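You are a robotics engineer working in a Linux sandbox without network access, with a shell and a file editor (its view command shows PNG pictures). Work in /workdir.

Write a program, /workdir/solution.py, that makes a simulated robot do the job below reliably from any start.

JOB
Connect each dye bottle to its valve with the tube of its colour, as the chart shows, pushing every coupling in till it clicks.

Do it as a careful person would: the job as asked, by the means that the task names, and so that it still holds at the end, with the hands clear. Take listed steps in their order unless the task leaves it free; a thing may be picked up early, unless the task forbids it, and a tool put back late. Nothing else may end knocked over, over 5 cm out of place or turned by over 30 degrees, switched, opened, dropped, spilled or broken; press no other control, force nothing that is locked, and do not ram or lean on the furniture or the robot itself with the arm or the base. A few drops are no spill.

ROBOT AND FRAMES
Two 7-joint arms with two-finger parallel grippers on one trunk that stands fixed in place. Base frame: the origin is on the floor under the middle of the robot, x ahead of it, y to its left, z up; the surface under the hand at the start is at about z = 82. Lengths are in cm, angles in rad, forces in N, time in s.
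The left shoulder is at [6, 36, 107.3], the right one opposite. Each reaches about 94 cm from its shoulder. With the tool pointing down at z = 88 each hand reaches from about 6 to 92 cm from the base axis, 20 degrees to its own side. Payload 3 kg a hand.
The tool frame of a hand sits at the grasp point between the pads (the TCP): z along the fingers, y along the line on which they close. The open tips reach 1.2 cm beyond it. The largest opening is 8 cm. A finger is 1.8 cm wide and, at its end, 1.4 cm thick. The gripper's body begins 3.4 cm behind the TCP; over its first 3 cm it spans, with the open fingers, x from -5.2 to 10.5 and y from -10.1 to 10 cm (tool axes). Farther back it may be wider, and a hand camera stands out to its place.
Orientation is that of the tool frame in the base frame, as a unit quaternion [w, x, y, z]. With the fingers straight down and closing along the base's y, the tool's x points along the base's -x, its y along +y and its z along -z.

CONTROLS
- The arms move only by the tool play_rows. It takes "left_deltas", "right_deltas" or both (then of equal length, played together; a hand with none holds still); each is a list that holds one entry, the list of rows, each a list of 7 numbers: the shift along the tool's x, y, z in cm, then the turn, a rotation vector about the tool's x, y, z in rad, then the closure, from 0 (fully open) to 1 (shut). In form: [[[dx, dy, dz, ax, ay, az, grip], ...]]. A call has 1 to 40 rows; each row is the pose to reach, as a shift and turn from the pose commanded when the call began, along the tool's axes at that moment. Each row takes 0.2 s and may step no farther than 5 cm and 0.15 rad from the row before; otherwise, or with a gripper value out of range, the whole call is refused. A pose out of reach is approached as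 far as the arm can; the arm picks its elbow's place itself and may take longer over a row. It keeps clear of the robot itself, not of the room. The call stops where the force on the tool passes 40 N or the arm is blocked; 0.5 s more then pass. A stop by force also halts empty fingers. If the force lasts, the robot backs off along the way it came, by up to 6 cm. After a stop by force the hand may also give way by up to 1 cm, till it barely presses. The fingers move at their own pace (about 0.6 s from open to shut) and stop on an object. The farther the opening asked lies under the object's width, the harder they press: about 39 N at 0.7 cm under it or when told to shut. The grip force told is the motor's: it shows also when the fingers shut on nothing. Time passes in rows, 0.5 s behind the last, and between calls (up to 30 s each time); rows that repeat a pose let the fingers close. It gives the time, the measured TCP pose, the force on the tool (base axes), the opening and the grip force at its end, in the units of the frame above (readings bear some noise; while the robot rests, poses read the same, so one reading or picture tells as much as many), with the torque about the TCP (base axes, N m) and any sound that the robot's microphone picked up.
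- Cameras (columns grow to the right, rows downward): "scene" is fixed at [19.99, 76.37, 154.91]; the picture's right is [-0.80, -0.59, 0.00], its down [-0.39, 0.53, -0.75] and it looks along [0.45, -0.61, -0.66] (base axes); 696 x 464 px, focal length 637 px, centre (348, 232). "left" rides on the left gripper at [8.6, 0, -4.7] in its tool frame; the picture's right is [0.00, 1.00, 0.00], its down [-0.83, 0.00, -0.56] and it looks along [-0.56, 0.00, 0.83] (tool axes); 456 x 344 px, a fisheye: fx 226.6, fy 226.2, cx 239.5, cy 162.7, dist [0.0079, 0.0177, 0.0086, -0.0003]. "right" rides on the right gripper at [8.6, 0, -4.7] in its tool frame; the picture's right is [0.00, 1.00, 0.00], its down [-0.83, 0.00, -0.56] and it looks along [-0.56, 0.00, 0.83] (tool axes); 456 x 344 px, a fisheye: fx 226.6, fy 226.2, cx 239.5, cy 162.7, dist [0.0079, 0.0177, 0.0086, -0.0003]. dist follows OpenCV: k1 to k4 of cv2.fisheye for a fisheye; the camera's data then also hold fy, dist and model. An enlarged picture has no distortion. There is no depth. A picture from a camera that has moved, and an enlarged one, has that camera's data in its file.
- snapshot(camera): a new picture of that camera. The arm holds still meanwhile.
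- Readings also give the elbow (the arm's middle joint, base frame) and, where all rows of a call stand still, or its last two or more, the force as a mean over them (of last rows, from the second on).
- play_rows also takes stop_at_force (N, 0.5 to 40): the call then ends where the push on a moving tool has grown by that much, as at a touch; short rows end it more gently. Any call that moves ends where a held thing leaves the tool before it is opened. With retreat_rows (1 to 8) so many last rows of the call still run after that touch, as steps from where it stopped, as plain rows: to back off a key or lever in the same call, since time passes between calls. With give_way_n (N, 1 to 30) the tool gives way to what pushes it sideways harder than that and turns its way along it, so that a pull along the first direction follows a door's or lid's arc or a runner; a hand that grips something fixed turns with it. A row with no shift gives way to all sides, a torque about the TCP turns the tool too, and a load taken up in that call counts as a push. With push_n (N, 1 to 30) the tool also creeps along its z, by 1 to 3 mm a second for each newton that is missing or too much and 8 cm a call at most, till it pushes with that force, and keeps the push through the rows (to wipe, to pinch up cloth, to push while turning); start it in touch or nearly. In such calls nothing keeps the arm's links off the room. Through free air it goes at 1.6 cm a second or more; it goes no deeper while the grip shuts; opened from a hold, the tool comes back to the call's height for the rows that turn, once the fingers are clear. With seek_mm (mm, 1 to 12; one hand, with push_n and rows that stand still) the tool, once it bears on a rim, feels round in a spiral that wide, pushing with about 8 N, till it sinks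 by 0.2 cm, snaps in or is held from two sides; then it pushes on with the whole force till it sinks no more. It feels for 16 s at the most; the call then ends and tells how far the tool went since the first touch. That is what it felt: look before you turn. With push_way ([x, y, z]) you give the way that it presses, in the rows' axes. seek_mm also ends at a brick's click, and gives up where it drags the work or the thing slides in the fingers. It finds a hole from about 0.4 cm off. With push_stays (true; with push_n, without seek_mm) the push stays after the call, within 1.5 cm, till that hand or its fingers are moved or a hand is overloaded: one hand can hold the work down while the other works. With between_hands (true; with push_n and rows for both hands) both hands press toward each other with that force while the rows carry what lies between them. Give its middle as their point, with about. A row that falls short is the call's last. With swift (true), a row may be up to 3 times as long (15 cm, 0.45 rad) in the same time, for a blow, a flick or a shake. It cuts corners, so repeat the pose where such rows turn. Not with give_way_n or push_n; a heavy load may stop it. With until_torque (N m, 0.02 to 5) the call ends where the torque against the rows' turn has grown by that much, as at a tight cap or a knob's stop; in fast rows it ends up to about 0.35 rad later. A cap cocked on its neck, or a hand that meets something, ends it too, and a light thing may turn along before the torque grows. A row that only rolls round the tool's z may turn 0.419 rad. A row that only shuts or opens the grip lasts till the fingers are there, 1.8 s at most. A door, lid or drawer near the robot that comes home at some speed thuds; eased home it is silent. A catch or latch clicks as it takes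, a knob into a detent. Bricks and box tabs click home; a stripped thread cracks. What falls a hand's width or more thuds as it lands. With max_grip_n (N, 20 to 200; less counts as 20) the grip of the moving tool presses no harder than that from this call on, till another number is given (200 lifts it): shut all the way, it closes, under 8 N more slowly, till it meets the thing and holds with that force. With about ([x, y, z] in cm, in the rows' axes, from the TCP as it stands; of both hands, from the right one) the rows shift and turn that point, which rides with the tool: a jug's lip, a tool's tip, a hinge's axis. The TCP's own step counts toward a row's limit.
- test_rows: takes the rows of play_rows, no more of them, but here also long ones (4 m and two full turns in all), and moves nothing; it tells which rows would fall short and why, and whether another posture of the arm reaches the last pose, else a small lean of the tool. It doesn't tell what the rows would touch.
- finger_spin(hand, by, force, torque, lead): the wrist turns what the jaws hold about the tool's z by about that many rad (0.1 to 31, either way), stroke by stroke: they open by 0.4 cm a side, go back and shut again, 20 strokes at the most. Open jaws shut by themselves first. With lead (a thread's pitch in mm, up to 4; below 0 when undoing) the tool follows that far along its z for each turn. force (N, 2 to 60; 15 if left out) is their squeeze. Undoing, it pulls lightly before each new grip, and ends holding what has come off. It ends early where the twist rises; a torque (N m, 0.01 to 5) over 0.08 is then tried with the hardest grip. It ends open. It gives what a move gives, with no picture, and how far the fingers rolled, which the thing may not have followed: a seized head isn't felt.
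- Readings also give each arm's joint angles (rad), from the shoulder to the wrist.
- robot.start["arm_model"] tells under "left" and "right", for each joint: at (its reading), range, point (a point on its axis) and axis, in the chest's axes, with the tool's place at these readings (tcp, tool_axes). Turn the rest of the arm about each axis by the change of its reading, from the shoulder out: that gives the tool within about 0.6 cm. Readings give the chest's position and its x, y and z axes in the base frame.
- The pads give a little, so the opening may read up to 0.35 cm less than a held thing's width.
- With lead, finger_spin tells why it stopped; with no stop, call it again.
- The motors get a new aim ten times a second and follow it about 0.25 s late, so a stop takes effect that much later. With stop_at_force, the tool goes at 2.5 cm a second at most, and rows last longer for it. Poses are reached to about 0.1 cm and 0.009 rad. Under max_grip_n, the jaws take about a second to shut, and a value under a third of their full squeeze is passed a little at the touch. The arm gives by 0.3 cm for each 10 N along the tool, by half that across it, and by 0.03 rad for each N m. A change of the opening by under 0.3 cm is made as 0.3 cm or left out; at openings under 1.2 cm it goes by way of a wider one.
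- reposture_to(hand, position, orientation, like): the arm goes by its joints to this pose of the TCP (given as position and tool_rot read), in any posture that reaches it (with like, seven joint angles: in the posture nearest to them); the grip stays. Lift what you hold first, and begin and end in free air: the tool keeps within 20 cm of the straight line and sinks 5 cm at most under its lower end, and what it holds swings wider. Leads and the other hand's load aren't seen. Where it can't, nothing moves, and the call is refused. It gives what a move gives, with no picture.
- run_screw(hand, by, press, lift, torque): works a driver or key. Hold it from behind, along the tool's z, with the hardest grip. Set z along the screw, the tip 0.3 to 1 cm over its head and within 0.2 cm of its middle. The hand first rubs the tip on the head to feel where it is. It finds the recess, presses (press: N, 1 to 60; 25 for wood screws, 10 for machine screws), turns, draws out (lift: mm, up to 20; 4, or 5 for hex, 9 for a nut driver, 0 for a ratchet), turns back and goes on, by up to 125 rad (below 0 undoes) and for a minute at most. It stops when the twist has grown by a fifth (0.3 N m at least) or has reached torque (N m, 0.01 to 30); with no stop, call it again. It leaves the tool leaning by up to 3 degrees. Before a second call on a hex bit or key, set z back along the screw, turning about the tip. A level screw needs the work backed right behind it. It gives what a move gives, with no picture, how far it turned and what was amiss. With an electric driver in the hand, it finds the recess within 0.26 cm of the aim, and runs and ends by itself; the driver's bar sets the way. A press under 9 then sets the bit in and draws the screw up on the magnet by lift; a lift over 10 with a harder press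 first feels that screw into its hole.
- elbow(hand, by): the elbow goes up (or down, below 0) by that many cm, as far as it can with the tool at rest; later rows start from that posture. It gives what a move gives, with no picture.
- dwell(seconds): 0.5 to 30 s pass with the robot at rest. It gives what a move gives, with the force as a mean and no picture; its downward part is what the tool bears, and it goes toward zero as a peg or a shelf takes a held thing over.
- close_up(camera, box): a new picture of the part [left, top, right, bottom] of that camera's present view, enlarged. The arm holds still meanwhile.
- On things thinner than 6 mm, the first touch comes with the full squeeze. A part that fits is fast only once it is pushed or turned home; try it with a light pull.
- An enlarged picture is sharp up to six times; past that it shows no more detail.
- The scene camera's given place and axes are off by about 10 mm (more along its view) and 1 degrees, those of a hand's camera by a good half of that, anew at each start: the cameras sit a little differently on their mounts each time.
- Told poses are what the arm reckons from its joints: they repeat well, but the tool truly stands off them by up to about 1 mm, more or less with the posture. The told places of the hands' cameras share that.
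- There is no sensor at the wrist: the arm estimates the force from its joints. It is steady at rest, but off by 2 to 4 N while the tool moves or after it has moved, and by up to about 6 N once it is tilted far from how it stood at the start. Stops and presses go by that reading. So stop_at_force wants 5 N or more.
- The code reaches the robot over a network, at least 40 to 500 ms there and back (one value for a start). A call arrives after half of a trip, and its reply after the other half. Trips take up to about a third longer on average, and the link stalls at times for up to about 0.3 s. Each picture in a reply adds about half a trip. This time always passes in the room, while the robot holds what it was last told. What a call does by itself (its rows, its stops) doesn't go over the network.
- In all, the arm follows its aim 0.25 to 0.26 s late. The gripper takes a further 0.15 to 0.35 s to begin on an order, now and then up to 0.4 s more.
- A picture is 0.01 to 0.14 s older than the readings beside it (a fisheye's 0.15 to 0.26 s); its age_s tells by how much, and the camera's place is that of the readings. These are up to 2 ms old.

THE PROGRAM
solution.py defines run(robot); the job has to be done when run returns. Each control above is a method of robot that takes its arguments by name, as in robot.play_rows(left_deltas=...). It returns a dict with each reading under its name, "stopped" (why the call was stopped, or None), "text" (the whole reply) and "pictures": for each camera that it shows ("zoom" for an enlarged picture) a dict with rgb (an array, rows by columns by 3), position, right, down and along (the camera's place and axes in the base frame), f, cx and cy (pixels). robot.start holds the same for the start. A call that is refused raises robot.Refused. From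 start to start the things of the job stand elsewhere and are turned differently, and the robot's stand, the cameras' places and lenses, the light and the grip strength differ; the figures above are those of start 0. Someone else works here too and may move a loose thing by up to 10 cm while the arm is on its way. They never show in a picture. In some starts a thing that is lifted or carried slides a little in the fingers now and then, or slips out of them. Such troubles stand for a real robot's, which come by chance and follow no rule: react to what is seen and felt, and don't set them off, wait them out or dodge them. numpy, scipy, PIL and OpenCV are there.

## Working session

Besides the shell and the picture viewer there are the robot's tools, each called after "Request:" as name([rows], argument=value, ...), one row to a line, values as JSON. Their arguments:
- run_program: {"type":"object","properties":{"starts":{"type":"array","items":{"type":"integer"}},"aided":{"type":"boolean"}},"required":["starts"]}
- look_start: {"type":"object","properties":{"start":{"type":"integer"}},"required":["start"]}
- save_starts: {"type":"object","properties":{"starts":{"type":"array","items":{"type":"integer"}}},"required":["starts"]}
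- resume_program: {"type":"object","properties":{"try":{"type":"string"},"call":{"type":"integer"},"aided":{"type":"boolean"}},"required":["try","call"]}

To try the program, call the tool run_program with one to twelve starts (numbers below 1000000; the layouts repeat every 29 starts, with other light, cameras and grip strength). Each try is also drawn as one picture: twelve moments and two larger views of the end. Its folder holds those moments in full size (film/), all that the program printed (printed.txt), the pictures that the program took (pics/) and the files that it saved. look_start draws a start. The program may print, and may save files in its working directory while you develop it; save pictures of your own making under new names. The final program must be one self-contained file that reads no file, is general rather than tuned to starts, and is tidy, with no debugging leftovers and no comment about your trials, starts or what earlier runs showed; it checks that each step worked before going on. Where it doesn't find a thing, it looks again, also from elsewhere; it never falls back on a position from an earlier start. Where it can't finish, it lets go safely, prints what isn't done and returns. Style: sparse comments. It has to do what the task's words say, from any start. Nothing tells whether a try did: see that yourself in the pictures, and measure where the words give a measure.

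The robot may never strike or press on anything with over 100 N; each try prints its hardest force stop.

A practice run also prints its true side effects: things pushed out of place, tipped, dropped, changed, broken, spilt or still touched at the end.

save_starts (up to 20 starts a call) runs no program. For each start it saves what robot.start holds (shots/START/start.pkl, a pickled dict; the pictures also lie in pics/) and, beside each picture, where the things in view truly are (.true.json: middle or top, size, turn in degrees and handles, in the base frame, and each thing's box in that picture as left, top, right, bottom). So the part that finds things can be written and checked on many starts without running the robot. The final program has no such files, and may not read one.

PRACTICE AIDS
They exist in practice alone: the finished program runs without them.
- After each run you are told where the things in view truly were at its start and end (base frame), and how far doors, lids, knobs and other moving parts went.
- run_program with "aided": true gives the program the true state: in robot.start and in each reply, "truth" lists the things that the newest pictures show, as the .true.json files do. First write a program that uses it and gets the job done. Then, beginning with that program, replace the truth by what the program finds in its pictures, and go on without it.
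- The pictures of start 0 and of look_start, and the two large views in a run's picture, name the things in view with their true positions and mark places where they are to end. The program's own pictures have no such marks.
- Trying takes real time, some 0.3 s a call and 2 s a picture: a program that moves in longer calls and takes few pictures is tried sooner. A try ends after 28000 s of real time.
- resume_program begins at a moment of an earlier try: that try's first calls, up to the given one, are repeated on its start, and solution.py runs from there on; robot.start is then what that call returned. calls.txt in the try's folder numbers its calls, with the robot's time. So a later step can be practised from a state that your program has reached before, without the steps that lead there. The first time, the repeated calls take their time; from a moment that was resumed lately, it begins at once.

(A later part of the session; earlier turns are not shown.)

```bash
cd /workdir && cat src/a_vision.py
```

```text
"""Connects the dye bottles of a dosing unit to their valves, as the chart beside it shows.

Lengths are in cm. One hand plugs a coupling in while the other holds the loose unit down.
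"""
import collections
import contextlib
import itertools
import re

import cv2
import numpy as np
from scipy.optimize import least_squares, linear_sum_assignment
from scipy.spatial.transform import Rotation

BENCH = 82.0
TRAY_FLOOR = 0.5
PITCH = 4.2
VALVE_HEIGHT = 2.6
BOTTLE_ROW = np.array([8.3, 0.0, 6.2])
RADIUS, HALF_BODY, TO_TIP = 0.71, 1.32, 2.6
FERRULE, TO_FERRULE = 0.39, 1.8
TUBE, SEATED = 0.25, 1.28
X, Y, Z = np.eye(3)

# Hue of each dye, and how far below and above it a pixel may lie (degrees).
HUES = {"red": (-2, 22, 12), "orange": (23, 12, 13), "yellow": (49, 12, 22),
        "green": (130, 35, 35), "blue": (228, 22, 20), "purple": (272, 22, 30)}


def normed(v):
    return v / (np.linalg.norm(v, axis=-1, keepdims=True) + 1e-12)


def about_z(angle):
    return Rotation.from_rotvec(angle * Z).as_matrix()


def heading(yaw, pitch=0.0):
    return np.stack(np.broadcast_arrays(np.cos(yaw) * np.cos(pitch), np.sin(yaw) * np.cos(pitch),
                                        np.sin(pitch)), -1)


def wrapped(angle):
    return (angle + np.pi) % (2 * np.pi) - np.pi


def ramp(value, zero, one):
    return np.clip((value - zero) / (one - zero), 0, 1)


def patch_points(centre, across, down, half_w, half_h, step):
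    s = np.arange(-round(half_w / step), round(half_w / step) + 1) * step
    t = np.arange(-round(half_h / step), round(half_h / step) + 1) * step
    return centre + s[None, :, None] * across + t[:, None, None] * down


def white_point(rgb):
    image = rgb.astype(np.float32)
    top, low = image.max(2), image.min(2)
    pale = (top - low < 0.3 * top) & (top < 250)
    if pale.sum() < 200:
        return np.full(3, 220, np.float32)
    white = np.median(image[pale & (top >= np.percentile(top[pale], 85))], axis=0)
    return white * max(1.0, 170 / white.mean())


def colours_of(rgb, white):
    """Hue, saturation, value, and where orange or yellow is burnt too pale to tell which it is."""
    raw = cv2.GaussianBlur(rgb.astype(np.float32), (0, 0), 0.7)
    hue, saturation, value = cv2.split(cv2.cvtColor(np.minimum(raw, 255 * white / white.max()) / white,
                                                    cv2.COLOR_RGB2HSV))
    red, green, blue = cv2.split(raw)
    warmth = 1 - blue / white[2] * white[1] / (green + 1)
    burnt = (red > 250) & (warmth > 0.05) & ((rgb.min(2) > 250).mean() > 0.03)
    hue = np.where(burnt & (green < 240) & (warmth < 0.6), np.minimum(hue, 27), hue)
    pale = burnt & (green >= 240) & (warmth < 0.3)
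    return hue, np.where(pale, np.clip(3 * warmth - 0.1, saturation, 0.6), saturation), value, pale


class View:
    """A picture with its camera; `mount` corrects the told place (turn, shift; camera axes)."""

    def __init__(self, picture, mount=None, white=None):
        self.white = white_point(picture["rgb"]) if white is None else white
        self.image = (picture["rgb"] / self.white).astype(np.float32)
        self.colours = colours_of(picture["rgb"], self.white)
        u, _, vt = np.linalg.svd(np.array([picture[k] for k in ("right", "down", "along")], float))
        self.told_axes, self.told_place = u @ vt, np.array(picture["position"], float)
        self.f = np.array([picture["f"], picture.get("fy", picture["f"])], float)
        self.c = np.array([picture["cx"], picture["cy"]], float)
        self.k = np.array(picture["dist"], float) if picture.get("model") == "fisheye" else None
        self.set_mount(np.zeros(6) if mount is None else mount)

    def set_mount(self, mount):
        self.axes = Rotation.from_rotvec(mount[:3]).as_matrix() @ self.told_axes
        self.place = self.told_place + mount[3:] @ self.told_axes

    def _stretch(self, t):
        t2, k = t * t, self.k
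        return 1 + t2 * (k[0] + t2 * (k[1] + t2 * (k[2] + t2 * k[3])))

    def project(self, points):
        q = (np.asarray(points, float) - self.place) @ self.axes.T
        if self.k is None:
            return q[..., :2] / np.maximum(q[..., 2:], 1e-3) * self.f + self.c
        r = np.hypot(q[..., 0], q[..., 1]) + 1e-9
        t = np.arctan2(r, q[..., 2])
        return q[..., :2] * (t * self._stretch(t) / r)[..., None] * self.f + self.c

    def ray(self, pixels):
        m = (np.asarray(pixels, float) - self.c) / self.f
        if self.k is None:
            return normed(np.concatenate([m, np.ones_like(m[..., :1])], -1) @ self.axes)
        d = np.linalg.norm(m, axis=-1) + 1e-9
        t = d
        for _ in range(12):
            t = d / self._stretch(t)
        return np.concatenate([m * (np.sin(t) / d)[..., None], np.cos(t)[..., None]], -1) @ self.axes

    def on_level(self, pixels, z):
        r = self.ray(pixels)
        return self.place + r * ((z - self.place[2]) / np.minimum(r[..., 2], -1e-3))[..., None]

    def inside(self, pixels, margin=0):
        h, w = self.image.shape[:2]
        return ((pixels >= margin) & (pixels <= [w - 1 - margin, h - 1 - margin])).all(-1)

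    def sample(self, points, image=None, order=cv2.INTER_LINEAR):
        """The picture at an array (rows, columns, 3) of points in the room."""
        return lookup(self.image if image is None else image, self.project(points), order)

    def _hue_share(self, colour):
        hue, saturation, value, pale = self.colours
        middle, below, above = HUES[colour]
        off = (hue - middle + 180) % 360 - 180
        share = ramp(off, -below - 3, -below + 3) * ramp(off, above + 3, above - 3)
        return np.where(pale, colour in ("orange", "yellow"), share), saturation, value

    def tint(self, colour):
        """How strongly each pixel has that colour, from 0 to about 0.8."""
        share, saturation, value = self._hue_share(colour)
        return (share * saturation * value * ramp(saturation, 0.12, 0.3)).astype(np.float32)

    def dye_at(self, middle, axis):
        """The colour of the coupling that lies there."""
        body = patch_points(middle, axis, np.cross(Z, axis), 1.2, 0.6, 0.1)
        return max(HUES, key=lambda colour: self.sample(body, self.tint(colour)).mean())

    def silhouette(self, colour):
        """1 on a thing of that colour, its highlights and shade included, and 0 on a pale ground."""
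        share, saturation, value = self._hue_share(colour)
        own = ramp(share * saturation, 0.05, 0.22)
        washed_out = ramp(saturation, 0.1, 0.2) * ramp(saturation, 0.36, 0.28)
        return (np.maximum(own, washed_out) * ramp(saturation * value, 0.02, 0.05)).astype(np.float32)


def lookup(image, pixels, order=cv2.INTER_LINEAR):
    uv = np.clip(pixels, -1e4, 1e4).astype(np.float32)
    return cv2.remap(image, uv[..., 0], uv[..., 1], order)


class Solid:
    """A box from `low` to `high` in a frame of its own."""

    def __init__(self, origin, axes, low, high):
        self.origin, self.axes, self.low, self.high = origin, axes, np.array(low), np.array(high)

    def gap(self, points):
        q = (points - self.origin) @ self.axes
        out = np.maximum(self.low - q, q - self.high)
        return np.linalg.norm(np.maximum(out, 0), axis=-1) + np.minimum(out.max(-1), 0)

    def hides(self, eye, points, margin=0.25):
        start, way = (eye - self.origin) @ self.axes, (points - eye) @ self.axes + 1e-9
        a, b = (self.low - margin - start) / way, (self.high + margin - start) / way
        enter, leave = np.minimum(a, b).max(-1), np.maximum(a, b).min(-1)
        return (enter < leave) & (enter < 1) & (leave > 0)


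class Unit:
    """The dosing unit. Its x goes into the sockets, its y to the left; origin amid the valve faces.

    Sockets 0 to 5 are the valves and 6 to 11 the bottles, each from left to right.
    """

    def __init__(self, origin, yaw):
        self.origin, self.yaw, self.axes = np.array(origin, float), float(yaw), about_z(yaw)
        row = np.outer((2.5 - np.arange(6)) * PITCH, Y)
        self.places = np.vstack([row, row + BOTTLE_ROW])
        self.sockets = self.world(self.places)
        self.bench = self.origin[2] - VALVE_HEIGHT
        self.dyes = self.world([[[10.6, y + dy, z] for dy in (-1.2, -0.9, 0.9, 1.2) for z in (6.6, 7.2, 7.8)]
                                for y in row[:, 1]])

    def world(self, local):
        return self.origin + np.asarray(local, float) @ self.axes.T

    def local(self, point):
        return (np.asarray(point, float) - self.origin) @ self.axes

    def solids(self, plugged):
        boxes = [((0.6, -13, -2.6), (8, 13, 2.8)), ((0, -11.4, -0.9), (0.6, 11.4, 0.9)),
                 ((8, -13, -2.6), (17.5, 13, 4.2)), ((8.3, -11.4, 4.2), (10.3, 11.4, 7.1)),
                 ((10.3, -12.5, 4.2), (14.3, 12.5, 11.5)), ((10.8, -12, 11.5), (13.8, 12, 13.8))]
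        boxes += [(self.places[s] - [3.5, 0.7, 0.7], self.places[s] + [0, 0.7, 0.7]) for s in plugged]
        return [Solid(self.origin, self.axes, *box) for box in boxes]


def rough_unit(view):
    """Where the white block with its row of coloured bottles stands, and how well that fits."""
    image = cv2.GaussianBlur(view.image, (0, 0), 1.0)
    top, low = image.max(2), image.min(2)
    white, dark = ramp(low, 0.4, 0.65), ramp(top, 0.55, 0.4)
    vivid = ramp((top - low) / (top + 0.1), 0.3, 0.5)
    gaps, centres = np.arange(-2, 3) * PITCH, (np.arange(6) - 2.5) * PITCH
    marks = [(white, [(x, y, 2.45) for x in (3.8, 6.3) for y in np.linspace(-12, 12, 9)]),
             (white, [(0.6, y, z) for y in (-12.2, *gaps, 12.2) for z in (-1.5, 1.0)]),
             (dark, [(-1.5, y, -2.35) for y in np.linspace(-12, 12, 9)]),
             (dark, [(8.3, y, 4.05) for y in gaps]),
             (1 - white, [(x, y, 2.45) for x in (3.8, 6.3) for y in (-14, 14)]),
             (vivid, [(11.0, y + d, 6.8) for y in centres for d in (-1.3, 1.3)]),
             (white, [(10.4, y, 11.2) for y in centres]),
             (dark, [(12.3, y, 13.8) for y in centres])]
    step = 0.5
    floor = patch_points(np.array([65.0, 0, BENCH + VALVE_HEIGHT]), Y, X, 60, 45, step)
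    levels = {(n, z): view.sample(floor + z * Z, cue)
              for n, (cue, points) in enumerate(marks) for z in {p[2] for p in points}}
    best = (None, 0.0)
    for yaw in np.radians(np.arange(-30, 31, 3)):
        score = np.zeros(floor.shape[:2], np.float32)
        for n, (_, points) in enumerate(marks):
            for point in points:
                shift = np.round(about_z(yaw)[:2] @ point / step).astype(int)
                score += np.roll(levels[n, point[2]], -shift, (0, 1)) / (len(points) * len(marks))
        i, j = np.unravel_index(score.argmax(), score.shape)
        if score[i, j] > best[1]:
            best = (Unit(floor[i, j], yaw), float(score[i, j]))
    return best


def find_bore(view, centre, axes, search):
    """The pixel of the dark bore of a socket near `centre`, or None."""
    step, radius = 0.05, 0.6
    if not view.inside(view.project(centre), 6):
        return None
    points = patch_points(centre, axes[:, 1], axes[:, 2], search + radius, search + radius, step)
    grey = view.sample(points, order=cv2.INTER_CUBIC).mean(2)
    n = round(radius / step)
    r = np.hypot(*np.mgrid[-n:n + 1, -n:n + 1]) * step
    score = cv2.matchTemplate(grey, ramp(r, 0.25, 0.45).astype(np.float32), cv2.TM_CCOEFF_NORMED,
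                              mask=(r <= radius).astype(np.float32))
    score = np.nan_to_num(score, nan=0, posinf=0, neginf=0)
    i, j = np.unravel_index(score.argmax(), score.shape)
    if score[i, j] < 0.75 or not (0 < i < score.shape[0] - 1 and 0 < j < score.shape[1] - 1):
        return None
    window = grey[i:i + 2 * n + 1, j:j + 2 * n + 1]
    if window[(r > 0.45) & (r < radius)].mean() - window[r < 0.2].mean() < 0.07:
        return None

    def peak(a, b, c):
        return 0.5 * (a - c) / min(a - 2 * b + c, -1e-9)

    shift = peak(*score[i, j - 1:j + 2]) * axes[:, 1] + peak(*score[i - 1:i + 2, j]) * axes[:, 2]
    return view.project(points[i + n, j + n] + shift * step)


def fit_unit(views, unit, sockets, searches, mount=None):
    """Fits the unit to the bores of `sockets`; without a `mount`, its height and the mount as well.

    Gives the unit, the mount and the sockets seen where the fit puts them, once for each view.
    """
    free = 10 if mount is None else 3
    start = np.array([*unit.origin[:2], unit.yaw, unit.origin[2], *(np.zeros(6) if mount is None else mount)])
    spread = np.array([1.0, 1.0, 0.06, 0.5, 0.01, 0.01, 0.01, 0.5, 0.5, 0.7])[:free]

    def build(values):
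        values = np.concatenate([values, start[free:]])
        for view in views:
            view.set_mount(values[4:])
        return Unit(values[[0, 1, 3]], values[2]), values[4:]

    def misses(values):
        placed = build(values)[0].sockets
        return np.concatenate([view.project(placed[list(bores)]) - np.array(list(bores.values()))
                               for view, bores in zip(views, found) if bores])

    values = start[:free]
    for search in searches:
        unit = build(values)[0]
        found = [{s: bore for s in sockets
                  if (bore := find_bore(view, unit.sockets[s], unit.axes, search)) is not None}
                 for view in views]
        if not any(found):
            return unit, start[4:], []
        values = least_squares(lambda v: np.append(misses(v) / 0.4, (v - start[:free]) / spread),
                               values, loss="soft_l1").x
    close = np.linalg.norm(misses(values), axis=1) < 1.2
    return *build(values), [s for s, good in zip(itertools.chain(*found), close) if good]


def outlines(view, centres, axes):
    """Pixels round the outlines of coupling bodies at these poses, and their outward normals."""
    to_eye = view.place - centres
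    along = (to_eye * axes).sum(-1, keepdims=True)
    aside = to_eye - along * axes
    near, across = normed(aside)[:, None], np.cross(axes, normed(aside))[:, None]
    edge = np.arccos(np.minimum(RADIUS / (np.linalg.norm(aside, axis=-1, keepdims=True) + 1e-9), 0.999))
    share = np.linspace(0, 1, 16)
    turns = {end: edge + share * (np.where(end * along > HALF_BODY, 2 * np.pi, 0) - 2 * edge) for end in (-1, 1)}
    rear, front = (view.project((centres + end * HALF_BODY * axes)[:, None] + RADIUS * (
        np.cos(turn)[..., None] * near + np.sin(turn)[..., None] * across)) for end, turn in turns.items())
    front = front[:, ::-1]
    between = np.linspace(0, 1, 12)[1:-1, None]
    corners = np.concatenate([rear, rear[:, -1:] + between * (front[:, :1] - rear[:, -1:]),
                              front, front[:, -1:] + between * (rear[:, :1] - front[:, -1:])], 1)
    sides = np.roll(corners, -1, 1) - corners
    points = corners + sides / 2
    normals = sides[..., ::-1] * [1, -1]
    outward = np.sign((normals * (points - points.mean(1, keepdims=True))).sum((1, 2), keepdims=True))
    behind_ferrule = np.abs((turns[-1][:, 1:] + turns[-1][:, :-1]) / 2 - np.pi) < 0.6
    normals[:, :len(share) - 1][behind_ferrule] = 0
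    return points, normals * outward


def ferrule_outlines(view, centres, axes):
    """As outlines, for the grey ferrule's end; the normals point inwards, as the colour lies round it."""
    ends, across = centres - TO_FERRULE * axes, normed(np.cross(axes, Z))[:, None]
    turn = np.linspace(0, 2 * np.pi, 36, endpoint=False)[:, None]
    points = view.project(ends[:, None] + FERRULE * (np.cos(turn) * across
                                                     + np.sin(turn) * np.cross(axes[:, None], across)))
    return points, view.project(ends)[:, None] - points


def fit_coupling(views, images, frame, centre, spread, starts=((0, 0, 0, 0, 0),), ferrule=False):
    """Fits a coupling to the edges in each view's image; it is thought to lie along the x of `frame`.

    `spread` is the doubt about its shift along the frame's axes, its yaw and its pitch.
    Gives the body's middle, its axis and the share of its outline that shows.
    """
    scales = [view.f[0] / np.linalg.norm(view.place - centre) for view in views]
    parts = [(outlines, 1.0)] + ferrule * [(ferrule_outlines, 0.5)]
    random = np.random.default_rng(0)

    def poses(values):
        return centre + values[:, :3] @ frame.T, heading(values[:, 3], values[:, 4]) @ frame.T

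    def steps(values, images, reach, shape):
        for view, image, scale in zip(views, images, scales):
            points, normals = shape(view, *poses(values))
            offset = normed(normals) * max(1.2, reach * scale)
            inner, outer = lookup(image, points - offset), lookup(image, points + offset)
            lengths = np.linalg.norm(normals, axis=-1)
            floor = 1.0 if ferrule else np.maximum(inner, outer) + 0.1
            yield (inner - outer) / floor, lengths / lengths.sum(1, keepdims=True)

    def misfit(values, images, reach):
        return 0.004 * np.square(values / spread).sum(1) - sum(
            share * (step * weight).sum(1) for shape, share in parts
            for step, weight in steps(values, images, reach, shape))

    def refined(mean):
        covariance = np.diag(np.square(spread))
        for reach in (0.25, 0.12, 0.06, 0.025):
            blurred = [cv2.GaussianBlur(i, (0, 0), max(0.3, 0.5 * reach * s)) for i, s in zip(images, scales)]
            covariance += np.diag(np.square(0.4 * reach * np.array(spread)))
            for _ in range(7):
                values = random.multivariate_normal(mean, covariance, 300)
                best = values[np.argsort(misfit(values, blurred, reach))[:30]]
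                covariance = (best - mean).T @ (best - mean) / len(best)
                mean = best.mean(0)
        return mean[None]

    fit = min(map(refined, np.array(starts, float)), key=lambda values: misfit(values, images, 0.05)[0])
    shown = min(((step > 0.2) * weight).sum() for step, weight in steps(fit, images, 0.07, outlines))
    middle, axis = poses(fit)
    return middle[0], axis[0], float(shown)


def tinted(view, spots, colours):
    """Whether each set of spots shows its colour."""
    return np.array([np.median(view.sample(row[None], view.tint(colour))) > 0.07
                     for row, colour in zip(spots, colours)])


def sorted_colours(views, spots, percentile):
    """Gives each of six sets of spots a colour of its own, or None."""
    table = np.mean([[np.percentile(view.sample(spots, view.tint(colour)), percentile, axis=-1)
                      for colour in HUES] for view in views], axis=0).T
    chosen = linear_sum_assignment(-table)[1]
    if (chosen == table.argmax(1)).all() and table.max(1).min() > 0.06:
        return [list(HUES)[n] for n in chosen]
    return None


def read_chart(view, bench):
    """The colour of the line that ends at each of the chart's six valve dots, and the chart's board."""
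    pitch, height, lean = 6.35, 7.6, 0.55
    grey = view.image.max(2)
    match = np.zeros_like(grey)
    for radius in (2.5, 3.5, 4.5, 6):
        n = int(np.ceil(1.7 * radius))
        dot = ramp(np.hypot(*np.mgrid[-n:n + 1, -n:n + 1]), radius - 1, radius + 1).astype(np.float32)
        padded = cv2.copyMakeBorder(grey, n, n, n, n, cv2.BORDER_REPLICATE)
        match = np.maximum(match, cv2.matchTemplate(padded, dot, cv2.TM_CCOEFF_NORMED))
    peaks = np.argwhere((match == cv2.dilate(match, np.ones((7, 7)))) & (match > 0.75) & (grey < 0.5))
    dots = view.on_level(peaks[np.argsort(-match[tuple(peaks.T)])[:40], ::-1], bench + height)
    for first, last in itertools.permutations(dots, 2):
        span = first - last
        if abs(np.linalg.norm(span) / (5 * pitch) - 1) > 0.12 or span[1] < abs(span[0]):
            continue
        off = np.linalg.norm(np.linspace(first, last, 6)[:, None] - dots, axis=-1)
        if off.min(1).max() > 0.9:
            continue
        row, left = dots[off.argmin(1)], normed(span)
        up = np.cos(lean) * Z + np.sin(lean) * np.cross(left, Z)
        stub = patch_points(1.4 * up, left, up, 0.4, 0.3, 0.1).reshape(-1, 3)
        colours = sorted_colours([view], row[:, None] + stub, 75)
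        if colours:
            axes = np.column_stack([np.cross(left, up), left, up])
            return colours, Solid(row.mean(0), axes, (0, -21, -9), (8, 21, 22))
    return None, None


class Ground:
    """The bench round the unit, seen from above in one picture, less what the solids hide."""

    STEP = 0.15

    def __init__(self, view, unit, solids, edge):
        self.view = view
        centre = np.array([unit.origin[0] + 2, view.place[1], unit.bench + RADIUS + TRAY_FLOOR / 2])
        self.points = patch_points(centre, Y, X, 36, 27, self.STEP)
        self.pixels = view.project(self.points)
        coarse = self.points[::2, ::2]
        hidden = np.any([solid.hides(view.place, coarse) for solid in solids], axis=0)
        hidden = hidden.repeat(2, 0).repeat(2, 1)[:self.points.shape[0], :self.points.shape[1]]
        self.seen = (view.inside(self.pixels) & ~hidden & (self.points[..., 0] > edge)
                     & (np.abs(self.points[..., 1] - unit.origin[1]) < 57))
        self.tints = {colour: lookup(view.tint(colour), self.pixels) * self.seen for colour in HUES}

    def clutter(self, colour, middle=None, axis=None):
        """Where tubes lie, less that colour: all of it, or only the stretch at `middle`."""
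        taken = np.any([tint > 0.07 for name, tint in self.tints.items() if name != colour], axis=0)
        if middle is not None:
            offset, way = (self.points - middle)[..., :2], normed(axis[:2])
            apart = np.linalg.norm(offset - np.clip(offset @ way, -3, 1)[..., None] * way, axis=-1)
            taken |= (self.tints[colour] > 0.07) & (apart > 1.25)
        return taken.astype(np.float32)

    def lies_left(self, colour, middle, axis):
        """Whether the rest of a tube lies to the left of its coupling."""
        offsets = self.points[self.tints[colour] > 0.1] - middle
        return (offsets[np.linalg.norm(offsets, axis=1) < 20] @ np.cross(Z, axis)).sum() > 0

    def at(self, image, points):
        cells = (np.asarray(points)[..., 1::-1] - self.points[0, 0, 1::-1]) / self.STEP
        flat = lookup(image.astype(np.float32), cells.reshape(-1, cells.shape[-2], 2))
        return flat.reshape(cells.shape[:-1])

    def couplings(self, colour):
        """The couplings of that colour that lie about, as (middle, axis towards the stem, doubt)."""
        tint = self.tints[colour]
        thick = cv2.morphologyEx(tint, cv2.MORPH_OPEN, disc(3))
        thick = cv2.GaussianBlur(thick * (cv2.morphologyEx(tint, cv2.MORPH_OPEN, disc(13)) < 0.08), (0, 0), 3)
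        peaks = np.argwhere((thick == cv2.dilate(thick, disc(4))) & (thick > 0.06))
        found = []
        for i, j in sorted(peaks, key=lambda p: -thick[tuple(p)])[:8]:
            if any(np.linalg.norm((self.points[i, j] - middle)[:2]) < 1.2 for middle, *_ in found):
                continue
            strength = np.minimum(tint / thick[i, j], 1)
            centre, yaw = self._likeliest(strength, self.points[i, j])
            middle, axis, shown = fit_coupling([self.view], [self.view.tint(colour)], about_z(yaw), centre,
                                               [0.4, 0.3, 0.15, 0.2, 0.05])
            behind, before = (self._tube_behind(strength, middle, way) for way in (axis, -axis))
            if shown > 0.55 and behind > 0.12:
                body, tube = (self.at(tint, patch_points(middle - back * axis, axis, np.cross(Z, axis), 0.8, 1.3, 0.2))
                              for back in (0, 3.3))
                slim = ramp(body.sum() / (tube.sum() + 1e-6), 2.4, 1.4)
                found.append((middle, axis, 6 * max(0, 0.9 - shown) + 1.5 * (before > 0.5 * behind) + 2 * slim))
        return [coupling for coupling in found if coupling[2] < 2]

    def stretches(self, colour):
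        """Points along the tube of that colour, as (point, direction up to its sign)."""
        tint, found = cv2.GaussianBlur(self.tints[colour], (0, 0), 1.5), []
        yaws = np.radians(np.arange(0, 180, 10))
        along = np.linspace(-1.2, 1.2, 9)[:, None] * heading(yaws)[:, None]
        ridge = (tint > 0.06) & (tint > 2 * cv2.morphologyEx(tint, cv2.MORPH_OPEN, disc(4)))
        while ridge.any():
            cell = np.unravel_index((tint * ridge).argmax(), tint.shape)
            point = self.points[cell]
            ridge &= np.linalg.norm(self.points - point, axis=-1) > 1.5
            line = self.at(tint, point + along).min(1)
            if line.max() > 0.5 * tint[cell]:
                low = self.view.on_level(self.view.project(point), point[2] - RADIUS + TUBE)
                found.append((low, heading(yaws[line.argmax()])))
        return found

    def along_tube(self, colour, start):
        """How far from `start` each place is, going along the tube; about 50 where that is cut off."""
        tube = cv2.dilate((self.tints[colour] > 0.05).astype(np.uint8), disc(5))
        reached = (np.linalg.norm((self.points - start)[..., :2], axis=-1) < 3).astype(np.uint8)
        length = np.zeros(tube.shape)
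        for _ in range(110):
            reached = cv2.dilate(reached, disc(3)) & tube
            length += 3 * self.STEP * (1 - reached)
        return length

    def _likeliest(self, strength, near):
        yaws = np.radians(np.arange(0, 180, 10))
        axes, sides = heading(yaws)[:, None], heading(yaws + np.pi / 2)[:, None]

        def mean(centre, across):
            a, b = (m.reshape(-1, 1) for m in np.meshgrid(np.linspace(-1.15, 1.15, 7), across))
            return self.at(strength, centre + a * axes + b * sides).mean(1)

        centres = [near + [*shift, 0] for shift in itertools.product(np.linspace(-0.6, 0.6, 5), repeat=2)]
        score = np.array([mean(c, (-0.45, 0, 0.45)) - 0.7 * mean(c, (-1.15, 1.15)) for c in centres])
        i, j = np.unravel_index(score.argmax(), score.shape)
        ways = (yaws[j], yaws[j] + np.pi)
        return centres[i], max(ways, key=lambda yaw: self._tube_behind(strength, centres[i], heading(yaw)))

    def _tube_behind(self, strength, middle, axis):
        back, swing = np.meshgrid(np.linspace(2.6, 4.1, 6), np.linspace(-0.3, 0.3, 13), indexing="ij")
        points = middle - back[..., None] * heading(np.arctan2(axis[1], axis[0]) + swing)
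        return self.at(strength, points).max(1).mean()


def disc(radius):
    return cv2.getStructuringElement(cv2.MORPH_ELLIPSE, (2 * radius + 1, 2 * radius + 1))
```

```bash
cd /workdir && cat src/b_robot.py
```

```text
DOWN = np.diag([-1.0, 1.0, -1.0])
LEAN = 0.35
SETBACK = 0.3
GIVE = 0.014
ELBOW_UP = [0, -0.6, 0, 2.6, 0, 1.0, 0]
ELBOW_OUT = [1.5, -1.1, -1.3, 2.6, -1.0, 1.2, 0.5]


class Trouble(Exception):
    """A step went wrong in a way that looking again may mend."""


def attitude(angles):
    """The tool's axes for (yaw, lean, roll): it faces along the yaw, its fingers forward by the lean."""
    yaw, lean, roll = angles
    return Rotation.from_euler("ZXY", [yaw, roll, -lean]).as_matrix() @ DOWN


def angles_of(axes, near_yaw):
    yaw, roll, lean = Rotation.from_matrix(axes @ DOWN).as_euler("ZXY") * [1, 1, -1]
    return np.array([near_yaw + wrapped(yaw - near_yaw), lean, roll])


def upright(angles):
    """Straight up, but for the roll."""
    return attitude(angles * np.array([1, 0, 1])) @ -Z


def spiral(width, height):
    """A path that winds out and back in to where it began, last passing above it."""
    share = np.minimum(np.arange(1, 19) / 16, 1)[:, None]
    return np.minimum(1, 1.6 * np.sin(np.pi * share)) * np.hstack(
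        [width * np.sin(4 * np.pi * share), -height * np.cos(4 * np.pi * share)])


def through(*corners):
    """A path by way of these corners, three rows to each."""
    return np.vstack([np.linspace(a, b, 4)[1:] for a, b in zip([(0, 0), *corners], corners)])


def hand_points(opening):
    """Points on the gripper that could meet something first, in the tool's frame."""
    body = itertools.product((-2.2, 0, 2.2), np.linspace(-10.2, 10.2, 15), (-3.4, -7, -10.3))
    block = itertools.product((-5.3,), (-2.5, 0, 2.5), (-4.5, -8.3))
    camera = itertools.product((7.4, 11.1), (-2.1, 0, 2.1), (-5.0, -8.5))
    fingers = [(x, side * (opening / 2 + thick), z) for x in (-0.9, 0.9) for side in (-1, 1)
               for thick, z in ((0, 1.2), (1.4, 1.2), (1.5, -0.8), (2.4, -2.4))]
    return np.array([*body, *block, *camera, *fingers])


def tip_depth(lean):
    """How far the fingers' lowest corner lies under the TCP."""
    return 1.2 * np.cos(lean) + 0.9 * abs(np.sin(lean))


def grip_position(middle, radius, angles):
    """Where the TCP stands to hold a round thing with the fingers as low as its underside."""
    yaw, lean, _ = angles
    rise = tip_depth(lean) - radius
    return middle + about_z(yaw) @ Rotation.from_rotvec(angles[2] * X).apply([-SETBACK - rise * np.tan(lean), 0, rise])


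class Link:
    """The robot, its latest readings and the sounds heard so far."""

    def __init__(self, robot):
        self.robot, self.readings, self.sounds = robot, dict(robot.start), []

    def call(self, control, **arguments):
        try:
            reply = getattr(self.robot, control)(**arguments)
        except self.robot.Refused as refusal:
            raise Trouble(f"{control} was refused: {refusal}")
        self.readings.update(reply)
        self.sounds += re.findall("snap|pop", str(reply.get("heard")))
        return reply


class Hand:
    def __init__(self, link, name):
        self.link, self.name, self.side = link, name, 1 if name == "left" else -1
        self.closure, self.yaw, self.held = 0.0, 0.0, None
        self.mount, self.white, self.bench = np.zeros(6), None, BENCH
        self.shoulder = np.array([6, 36 * self.side, 107.3])
        self.first = View(link.readings["pictures"][name]), self.position, self.axes

    @property
    def position(self):
        return np.array(self.link.readings[self.name + "_position"], float)

    @property
    def axes(self):
        w, x, y, z = self.link.readings[self.name + "_tool_rot"]
        return Rotation.from_quat([x, y, z, w]).as_matrix()

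    @property
    def angles(self):
        return angles_of(self.axes, self.yaw)

    @property
    def opening(self):
        return float(self.link.readings[self.name + "_gripper_width"])

    @property
    def force(self):
        return np.array(self.link.readings[self.name + "_contact_force"], float)

    def reaches(self, position, angles):
        """Whether arm and wrist have room to spare at that pose."""
        along = attitude(angles)[:, 2]
        wrist = position - 20.7 * along - self.shoulder
        stretch = np.hypot(wrist @ along, np.linalg.norm(np.cross(wrist, along)) - 8.8)
        twist = self.side * (angles[0] - np.arctan2(wrist[1], wrist[0]))
        return 20 < stretch < 70.5 and -3.3 < twist < 1.75

    def play(self, rows, **options):
        rows = [[*map(float, row), self.closure] for row in rows]
        return self.link.call("play_rows", **{self.name + "_deltas": [rows]}, **options)["stopped"]

    def move(self, position, angles=None, step=4.0, settle=0, opening=None, **options):
        """Goes straight towards a pose; gives the reason if that was stopped."""
        angles = self.angles if angles is None else np.array(angles, float)
        if opening is not None:
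            self.closure = float(np.clip(1 - opening / 8, 0, 1))
        for _ in range(5):
            start, start_angles, axes = self.position, self.angles, self.axes
            count = int(max(np.linalg.norm(position - start) / step, np.abs(angles - start_angles).sum() / 0.14)) + 1
            shares = np.arange(1, min(count, 40 - settle) + 1) / count
            shares = shares[shares * np.abs(angles - start_angles).sum() < 2.6]
            rows = [[*(share * (position - start) @ axes), *Rotation.from_matrix(
                axes.T @ attitude(start_angles + share * (angles - start_angles))).as_rotvec()] for share in shares]
            stopped = self.play(rows + rows[-1:] * settle, **options)
            self.yaw = start_angles[0] + shares[-1] * (angles[0] - start_angles[0])
            if stopped or len(shares) == count:
                return stopped
        return "too far"

    def go(self, position, angles=None, within=0.6, **options):
        """As move, for free air: not getting there is trouble."""
        for _ in range(2):
            stopped = self.move(position, angles, **options)
            if stopped:
                raise Trouble(f"the {self.name} hand was stopped: {stopped}")
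            if np.linalg.norm(self.position - position) < within:
                return
        raise Trouble(f"the {self.name} hand can't reach {np.round(position, 1)}")

    def take_posture(self, like):
        """Swings the elbow, with the tool staying where it is."""
        pose = [self.link.readings[self.name + key] for key in ("_position", "_tool_rot", "_joint angles")]
        if np.abs(np.subtract(pose[2], like)[[0, 2]]).max() > 0.3:
            self.link.call("reposture_to", hand=self.name, position=pose[0], orientation=pose[1], like=like)
            note("posture", self.name, pose[2], self.link.readings[self.name + "_joint angles"], self.position - pose[0])

    def rise(self, level):
        """Goes up to that height over the bench, ready to stop should a tube catch."""
        if self.bench + level > self.position[2] + 1.5:
            self.move(self.position + 1.5 * upright(self.angles), step=0.5)
            if stopped := self.move(np.array([*self.position[:2], self.bench + level]), step=2, stop_at_force=8):
                raise Trouble(f"the {self.name} hand can't be lifted: {stopped}")

    def grip(self, opening, lift=0.0):
        self.closure = float(np.clip(1 - opening / 8, 0, 1))
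        self.play([[*(lift * Z @ self.axes), 0, 0, 0]] * 4)

    def press(self, way, force, path, **options):
        """Pushes along `way` with that force while the hand follows a path of (left, up) shifts."""
        rows = [[*(shift @ self.axes), 0, 0, 0] for shift in np.asarray(path) @ [np.cross(Z, way), Z]]
        return self.play(rows, push_n=force, push_way=[*map(float, way @ self.axes)], **options)

    def ease_off(self, way):
        self.move(self.position + GIVE * min(0, self.force @ way) * way, step=0.15)

    def snag(self):
        """The side (1 for left, -1 for right) of the open finger on whose pad a tube hangs, or 0."""
        view = self.look()
        _, saturation, value, _ = view.colours
        for side in (1, -1):
            pad = np.array([[(x, side * y, z) for y in np.linspace(4.15, 4.65, 6)] for x, z in (
                (0.3, -0.7), (0.6, -0.7), (0.9, -0.7), (0.9, -0.4), (0.9, -0.1), (0.9, 0.2))])
            if np.percentile(view.sample(self.position + pad @ self.axes.T, saturation * value), 85) > 0.13:
                return side
        return 0

    def look(self):
        picture = self.link.call("snapshot", camera=self.name)["pictures"][self.name]
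        return View(picture, self.mount, self.white)

    def look_at(self, point, half_width):
        """An enlarged picture that shows that many cm to each side of a point."""
        view, position, axes = self.first
        view.set_mount(self.mount)
        as_at_first = position + axes @ ((point - self.position) @ self.axes)
        half = np.clip(half_width * view.f[0] / np.linalg.norm(as_at_first - view.place), 40, 150)
        size = np.array(view.image.shape[1::-1])
        middle = np.clip(view.project(as_at_first), half, size - half)
        box = [int(round(edge)) for edge in (*(middle - half), *(middle + half))]
        return View(self.link.call("close_up", camera=self.name, box=box)["pictures"]["zoom"],
                    self.mount, self.white)
```

```bash
cd /workdir && sed -n 1,340p src/c_job.py
```

```text
SAFE, CARRY, HOIST = 20.0, 12.0, 44.5
VALVE_LEAN, BOTTLE_LEAN = 0.25, 0.38
OPENING = 2.2
FRONT_EDGE = 19.0
SLACK = 25.0
LANDING = -1.05
DROOP = 0.09
TRIES = 9
# A coupling clicks only when it is straight: push, then push harder while raising and swaying its tail.
PUSHES = [(21, through((0, 0.13), (0, 0.13))), (23, through((0, 0.25), (0, 0.25), (0, 0.05))),
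          (23, through((0.2, -0.1), (-0.2, -0.1), (0, -0.35), (0, -0.1)))]

# Where to take hold: on a coupling's body, or on its tube with the coupling `ahead` cm farther on.
Target = collections.namedtuple("Target", "colour middle axis ahead")
Grip = collections.namedtuple("Grip", "cost position angles opening span")
Hold = collections.namedtuple("Hold", "cost hand target ground")
# What a hand holds, where it took it, the lean at which it lies level and how low it is in the fingers.
Held = collections.namedtuple("Held", "colour position angles level low")


class Job:
    def __init__(self, robot):
        self.link = Link(robot)
        self.left, self.right = self.hands = Hand(self.link, "left"), Hand(self.link, "right")
        self.unit = self.board = self.edge = None
        self.wanted, self.plugged, self.started = [], set(), set()
        self.hints, self.misses, self.tries = {}, [], collections.Counter()
        self.lost, self.checked, self.pops = False, False, 0

    def other(self, hand):
        return self.right if hand is self.left else self.left

    def worker(self, socket):
        """The hand that can push at that socket and leave the other one room on the unit."""
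        return self.left if socket % 6 < 3 else self.right

    def solids(self):
        unit = self.unit.solids(self.plugged | self.started) if self.unit else []
        return unit + ([self.board] if self.board else [])

    def unit_for(self, hand):
        """The unit at the height at which that hand's camera sees it."""
        return Unit([*self.unit.origin[:2], hand.bench + VALVE_HEIGHT], self.unit.yaw)

    def spot(self, x, y, height):
        """A point given along the unit's x and y, at a height over the bench."""
        return self.unit.world([x, y, height - VALVE_HEIGHT])

    def anchor(self, colour):
        """Where the tube of that colour is plugged in, or None."""
        return next((self.unit.sockets[s] - 3.5 * X for s in self.plugged if self.wanted[s] == colour), None)

    def room(self, position, angles, opening=OPENING):
        points = position + hand_points(opening) @ attitude(angles).T
        return min((solid.gap(points).min() for solid in self.solids()), default=np.inf)

    # Getting about

    def travel(self, hand, position, angles, height=SAFE, **options):
        """Goes there by way of a height at which the hand passes over all that is in between."""
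        hand.rise(min(height, CARRY))
        start, start_angles, angles = hand.position, hand.angles, np.array(angles, float)
        for level in np.arange(BENCH + height, BENCH + SAFE + 4, 2):
            a, b = start + max(0, level - start[2]) * Z, position + max(0, level - position[2]) * Z
            if all(self.room(a + s * (b - a), start_angles + s * (angles - start_angles), hand.opening) > 1
                   for s in np.linspace(0, 1, 15)):
                break
        step = options.get("step", 4.0)
        if a[2] > start[2] + 1.2:
            hand.go(a, step=step, within=4)
        if b[2] > position[2] + 0.5:
            hand.go(b, angles, step=step, within=4)
        hand.go(position, angles, **options)

    def rest(self, hand):
        middle = self.unit.origin[1] if self.unit else 0
        home = np.array([44, middle + 50 * hand.side, BENCH + 29])
        if np.linalg.norm(hand.position - home) > 3:
            self.travel(hand, home, (0, 0.2, 0), height=17, within=12, opening=None if hand.held else 8)
            hand.take_posture(ELBOW_UP)
            if np.linalg.norm(hand.position - home) > 3:
                hand.go(home, (0, 0.2, 0), within=3)

    def in_reach(self, hand, x, y, height, yaw, lean):
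        """That pose, or the nearest that the hand reaches, giving up yaw, lean and y in turn."""
        for shift, tilt, turn in itertools.product(range(0, 30, 2), (0, 0.2, 0.4), (0, 0.2, 0.4, 0.6)):
            pose = self.spot(x, y + shift * hand.side, height), (self.unit.yaw + yaw * (1 - turn), lean + tilt, 0)
            if hand.reaches(*pose):
                return pose
        raise Trouble(f"the {hand.name} hand doesn't reach over the bench")

    # Learning the scene

    def find_unit(self, hand, views=()):
        stands = iter([(42, 0, 32), (48, -12 * hand.side, 36), (48, 12 * hand.side, 36), (36, 0, 40)])
        views = list(views)
        while True:
            if not views:
                stand = next(stands, None)
                if stand is None:
                    raise Trouble("the dosing unit is nowhere to be seen")
                self.travel(hand, np.array(stand) + BENCH * Z, (0, 0.2, 0), settle=2, opening=8)
                views.append(hand.look())
            unit, score = rough_unit(views.pop())
            note("rough", unit and unit.origin, score)
            if score > (0.6 if self.plugged else 0.72):
                self.unit = unit
                return

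    def calibrate(self, hand):
        """Finds the camera's true mount and the unit's place from several views of the sockets."""
        views = []
        for x, y, height, yaw, lean in ((-8, 0, 20, 0, 0.75), (-2, 0, 20, 0, 0), (-7, 6, 14, -0.6, LEAN),
                                        (-6, 0, 9, 0, LEAN), (-7, -6, 14, 0.6, LEAN), (-7, 0, 15, 0, LEAN)):
            self.travel(hand, self.spot(x, y, height), (self.unit.yaw + yaw, lean, 0), height=0, settle=2)
            views.append(hand.look())
        unit, mount, seen = fit_unit(views, self.unit, range(12), (1.5, 0.9, 0.5, 0.4))
        colours = sorted_colours(views, unit.dyes, 50)
        if len(seen) < 50 or len(set(seen)) < 12 or not colours:
            raise Trouble("the sockets are not where the unit seemed to be")
        self.unit, hand.mount, hand.bench = unit, mount, unit.bench
        self.edge = unit.origin[0] - FRONT_EDGE
        hand.white = np.median([view.white for view in views], axis=0)
        return colours

    def study_chart(self):
        for side, x, y, height in ((1, -4, 33, 24), (1, -10, 28, 28), (1, -2, 42, 22), (1, -14, 38, 30),
                                   (-1, -6, 33, 26), (-1, -14, 28, 30)):
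            hand = self.left if side > 0 else self.right
            self.travel(hand, self.spot(x, side * y, height), (self.unit.yaw, 0.45, 0), settle=2, opening=8)
            colours, board = read_chart(hand.look(), hand.bench)
            if colours:
                self.board = board
                return colours
        raise Trouble("the chart can't be read")

    def spot_tubes(self, hand):
        """Notes which tubes lie at that hand's side of the unit."""
        ground = self.survey(hand, self.spot(3, 28 * hand.side, 0))
        for colour in HUES:
            ends = [middle for middle, _, doubt in ground.couplings(colour) if doubt < 0.5]
            if ends:
                self.hints[colour] = np.mean(ends, axis=0)
        note("hints", {c: self.unit.local(p)[:2].round().tolist() for c, p in self.hints.items()})

    def learn_scene(self):
        first = [self.right.first[0]] if self.unit is None else []
        self.rest(self.left)
        self.find_unit(self.right, first)
        self.calibrate(self.right)
        self.spot_tubes(self.right)
        self.rest(self.right)
        bottles = self.calibrate(self.left)
        valves = self.study_chart()
        self.spot_tubes(self.left)
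        self.wanted = valves + bottles
        note("scene", self.unit.origin, self.left.bench, self.right.bench)

    def track_unit(self, hand, socket):
        """Fits the unit to its free sockets from in front of that one, and gives those that are seen."""
        _, y, z = self.unit.places[socket]
        free = [s for s in range(12) if s not in self.plugged]
        enough = np.clip(len(set(free) - self.started) - 1, 1, 3)
        for aside, height in ((-4.5, 12.6 + 0.8 * z), (4.5, 17.5), (-7, 20), (7, 20)):
            self.travel(hand, *self.in_reach(hand, -6, y + aside, height, 0, LEAN), height=CARRY, step=2.5, settle=2)
            view = hand.look()
            for wide in (False, True):
                guess = rough_unit(view)[0] if wide else self.unit
                guess = Unit([*guess.origin[:2], hand.bench + VALVE_HEIGHT], guess.yaw)
                unit, _, seen = fit_unit([view], guess, free, (1.8, 0.8, 0.4) if wide else (1.3, 0.4), hand.mount)
                dyes = tinted(view, unit.dyes, self.wanted[6:]).sum()
                note("track", unit.origin - self.unit.origin, np.degrees(unit.yaw), seen, len(free), dyes, wide)
                if dyes >= 2 + wide and len(seen) >= enough:
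                    self.unit, self.lost = unit, False
                    return seen
        self.lost = True
        raise Trouble("the unit is not where it was")

    def refind_unit(self):
        self.rest(self.left)
        self.find_unit(self.right)
        self.track_unit(self.right, 9)

    def survey(self, hand, point, height=SAFE):
        """A picture of the bench round a point, from above."""
        self.rest(self.other(hand))
        x, y, _ = self.unit.local(point)
        stand, angles = self.spot(np.clip(x - 3, -9, 8), y, height), (self.unit.yaw, 0.0, 0)
        for _ in range(40):
            if hand.reaches(stand, angles):
                break
            stand = stand + normed((hand.shoulder + 45 * X - stand) * [1, 1, 0])
        self.travel(hand, stand, angles, height=17, settle=2, within=3, opening=None if hand.held else 8)
        note("survey", hand.name, self.unit.local(hand.position))
        return Ground(hand.look(), self.unit_for(hand), self.solids(), self.edge)

    # Choosing a hold

    def plan_grip(self, hand, target, ground):
        """The cheapest way for that hand to take a target, or None."""
        colour, middle, axis, ahead = target
        clutter, grips = ground.clutter(colour, middle, axis), []
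        radius = TUBE if ahead else RADIUS
        lean = np.clip((VALVE_LEAN if self.anchor(colour) is None else BOTTLE_LEAN) + np.arcsin(axis[2]), 0.1, 0.42)
        skews = np.radians([0, 30, -30] if ahead else [0, 12, -12, 24, -24, 36, -36, 48, -48, 60, -60])
        for skew, play in itertools.product(skews, (1.5, 0.8)):
            yaw = wrapped(np.arctan2(axis[1], axis[0]) + skew + 0.8 * hand.side) - 0.8 * hand.side
            span = min(2 * radius + 1.8 * abs(np.sin(skew)), 3.0) / max(np.cos(skew), 0.85)
            angles, opening = np.array([yaw, lean, 0]), span + play + 0.6 * bool(ahead)
            position = grip_position(middle, radius, angles)
            if not (hand.reaches(position, angles) and hand.reaches(position + 7 * Z, angles)):
                continue
            room = self.room(position, angles, opening)
            if room > 0.35:
                swept = patch_points(middle - SETBACK * heading(yaw), heading(yaw), heading(yaw + np.pi / 2),
                                     1.2, opening / 2 + 1.5, ground.STEP)
                cost = (2 * skew ** 2 + 0.5 * max(0, 1.2 - room) + 0.05 * (play < 1)
                        + 1.5 * ground.at(clutter, swept).sum() * ground.STEP ** 2)
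                grips.append(Grip(cost, position, angles, opening, span))
        return min(grips, key=lambda grip: grip.cost, default=None)

    def can_start(self, hand, socket):
        lean = VALVE_LEAN if socket < 6 else BOTTLE_LEAN
        return hand.reaches(self.unit.sockets[socket] + [-2, 0, 1], (self.unit.yaw, lean, 0))

    def best_hold(self, targets, ground, hands, socket):
        """The cheapest hold on one of the (cost, target) for any of the hands, or None."""
        holds = []
        for (cost, target), hand in itertools.product(targets, hands):
            if grip := self.plan_grip(hand, target, ground):
                cost += grip.cost + 0.1 * max(0, -hand.side * target.middle[1] - 14)
                cost += 2.5 * sum(miss.colour == target.colour and np.linalg.norm(miss.middle - target.middle) < 1.5
                                  for miss in self.misses)
                if not target.ahead and hand is not self.worker(socket):
                    cost += 0.9 if self.can_start(hand, socket) else 2.0
                holds.append(Hold(cost, hand, target, ground))
        return cheapest(holds)

    def hold_on_end(self, socket, ground, hands):
        """The best hold on a free coupling in view, or else on the tube just behind it."""
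        colour, ends = self.wanted[socket], []
        for middle, axis, doubt in ground.couplings(colour):
            curls = self.anchor(colour) is None and ground.lies_left(colour, middle, axis)
            ends.append((doubt + 1.5 * curls, Target(colour, middle, axis, 0)))
            note("seen", colour, middle, axis, self.unit.local(middle), doubt, bool(curls), [g and round(float(g.cost), 2) for h in self.hands for g in [self.plan_grip(h, ends[-1][1], ground)]])
        hold = self.best_hold(ends, ground, hands, socket)
        if hold and hold.cost < 3:
            return hold
        behind = []
        for (doubt, end), (point, way) in itertools.product(ends, ground.stretches(colour)):
            ahead = np.linalg.norm(end.middle - point)
            if 3.5 < ahead < 13 and (end.middle - point) @ end.axis > 0.6 * ahead:
                way = way * np.sign(way @ (end.middle - point))
                behind.append((3.2 + 2 * doubt + 0.06 * ahead, Target(colour, point, way, ahead)))
        return cheapest([hold, self.best_hold(behind, ground, hands, socket)])

    def hold_on_tube(self, socket, ground, hand):
        """The best hold on a tube whose free end is out of sight: as near to that end as may be."""
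        colour = self.wanted[socket]
        anchor, targets = self.anchor(colour), []
        length = None if anchor is None else ground.along_tube(colour, anchor)
        for point, way in ground.stretches(colour):
            for axis in (way, -way):
                cost = 7 + 0.03 * np.linalg.norm(point - self.unit.origin) - 0.3 * axis[0]
                if anchor is not None:
                    here, farther = ground.at(length, np.array([point, point + 0.6 * axis]))
                    cost += 2 * (farther < here) - 0.1 * here
                if anchor is None or min(here / 2, np.linalg.norm(point - anchor)) > 6:
                    targets.append((cost, Target(colour, point, axis, 8)))
        return self.best_hold(targets, ground, [hand], socket)

    def choose_hold(self, socket):
        """Looks for the socket's tube, first where it is thought to be."""
        colour, worker = self.wanted[socket], self.worker(socket)
        places = [self.spot(*place, 0) for place in ((0, 25), (4, -28), (-8, 6), (-8, -12), (0, 42), (10, -44))]
        places.sort(key=lambda place: np.linalg.norm(place - self.hints.get(colour, worker.shoulder)))
        holds, grounds = [], []
        for place in ([self.hints[colour]] if colour in self.hints else []) + places:
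            hand = worker if worker.side * place[1] > -22 else self.other(worker)
            ground = self.survey(hand, place)
            hold = self.hold_on_end(socket, ground, self.hands)
            if hold and hold.hand is not hand:
                hand, ground = hold.hand, self.survey(hold.hand, hold.target.middle)
                hold = self.hold_on_end(socket, ground, [hand])
            if hold and hold.cost < 5:
                return hold
            holds.append(hold)
            grounds.append((ground, hand))
        hold = cheapest(holds + [self.hold_on_tube(socket, ground, hand) for ground, hand in grounds])
        if not hold:
            raise Trouble(f"no end of the {colour} tube is to be had")
        return hold

    def clear_spot(self, hand, socket):
        """The emptiest place near a socket where that hand and its worker get at a coupling."""
        colour, towards = self.wanted[socket], self.unit.sockets[socket]
        ground = self.survey(hand, self.spot(-8, self.unit.places[socket, 1], 0))
        clutter = np.maximum(ground.clutter(colour), ~ground.seen)
        crowding = cv2.GaussianBlur(clutter, (0, 0), sigmaX=2.8 / ground.STEP, sigmaY=2.2 / ground.STEP)
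        angles, anchor, spots = (self.unit.yaw, LEAN, 0), self.anchor(colour), []
        for x, y in itertools.product(np.arange(-12, 7, 2), np.arange(-34, 35, 1.5)):
            point = self.spot(x, y, 1.7)
            taut = 0 if anchor is None else max(0, np.linalg.norm(point - anchor) - SLACK)
            if all(taker.reaches(point + 2 * normed(point - taker.shoulder) + 4 * Z, angles)
                   for taker in (hand, self.worker(socket))):
                cost = (10 * ground.at(crowding, point[None])[0] + 0.3 * max(0, 3 - self.room(point, angles))
                        + 0.015 * np.linalg.norm(point - towards) + 0.05 * max(0, -7 - x) + 0.5 * taut)
                spots.append((cost, point))
        if not spots:
            raise Trouble(f"there is no place to lay the {colour} tube")
        note("spot", self.unit.local(min(spots, key=lambda spot: spot[0])[1]), min(spots, key=lambda spot: spot[0])[0])
        return min(spots, key=lambda spot: spot[0])[1]

    # Handling a tube

    def close_on(self, hand, target, angles):
        low = (hand.position - grip_position(target.middle, RADIUS, angles))[2]
        hand.grip(0, lift=0.05)
        note("width", hand.opening)
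        if not (0.12 < hand.opening < 0.65 if target.ahead else 1.05 < hand.opening < 1.5):
            raise Trouble(f"the {target.colour} tube is not in the fingers as it should be")
        hand.held = Held(target.colour, hand.position, hand.angles, angles[1] - np.arcsin(target.axis[2]),
                         low if low > 0.25 else 0)

    def take(self, hold):
        _, hand, target, ground = hold
        colour, grip = target.colour, self.plan_grip(hand, target, ground)
        self.misses.append(target)
        self.hints[colour] = target.middle
        self.travel(hand, grip.position + 7 * Z, grip.angles, height=CARRY + 2, settle=2, opening=5)
        if not target.ahead:
            views = [ground.view, hand.look_at(target.middle, 4.0)]
            frame = about_z(np.arctan2(target.axis[1], target.axis[0]))
            middle, axis, shown = fit_coupling(views, [view.tint(colour) for view in views], frame,
                                               target.middle, [0.4, 0.3, 0.25, 0.12, 0.04])
            note("near", colour, middle, axis, shown)
            target = Target(colour, middle, axis, 0)
            grip = self.plan_grip(hand, target, ground)
```

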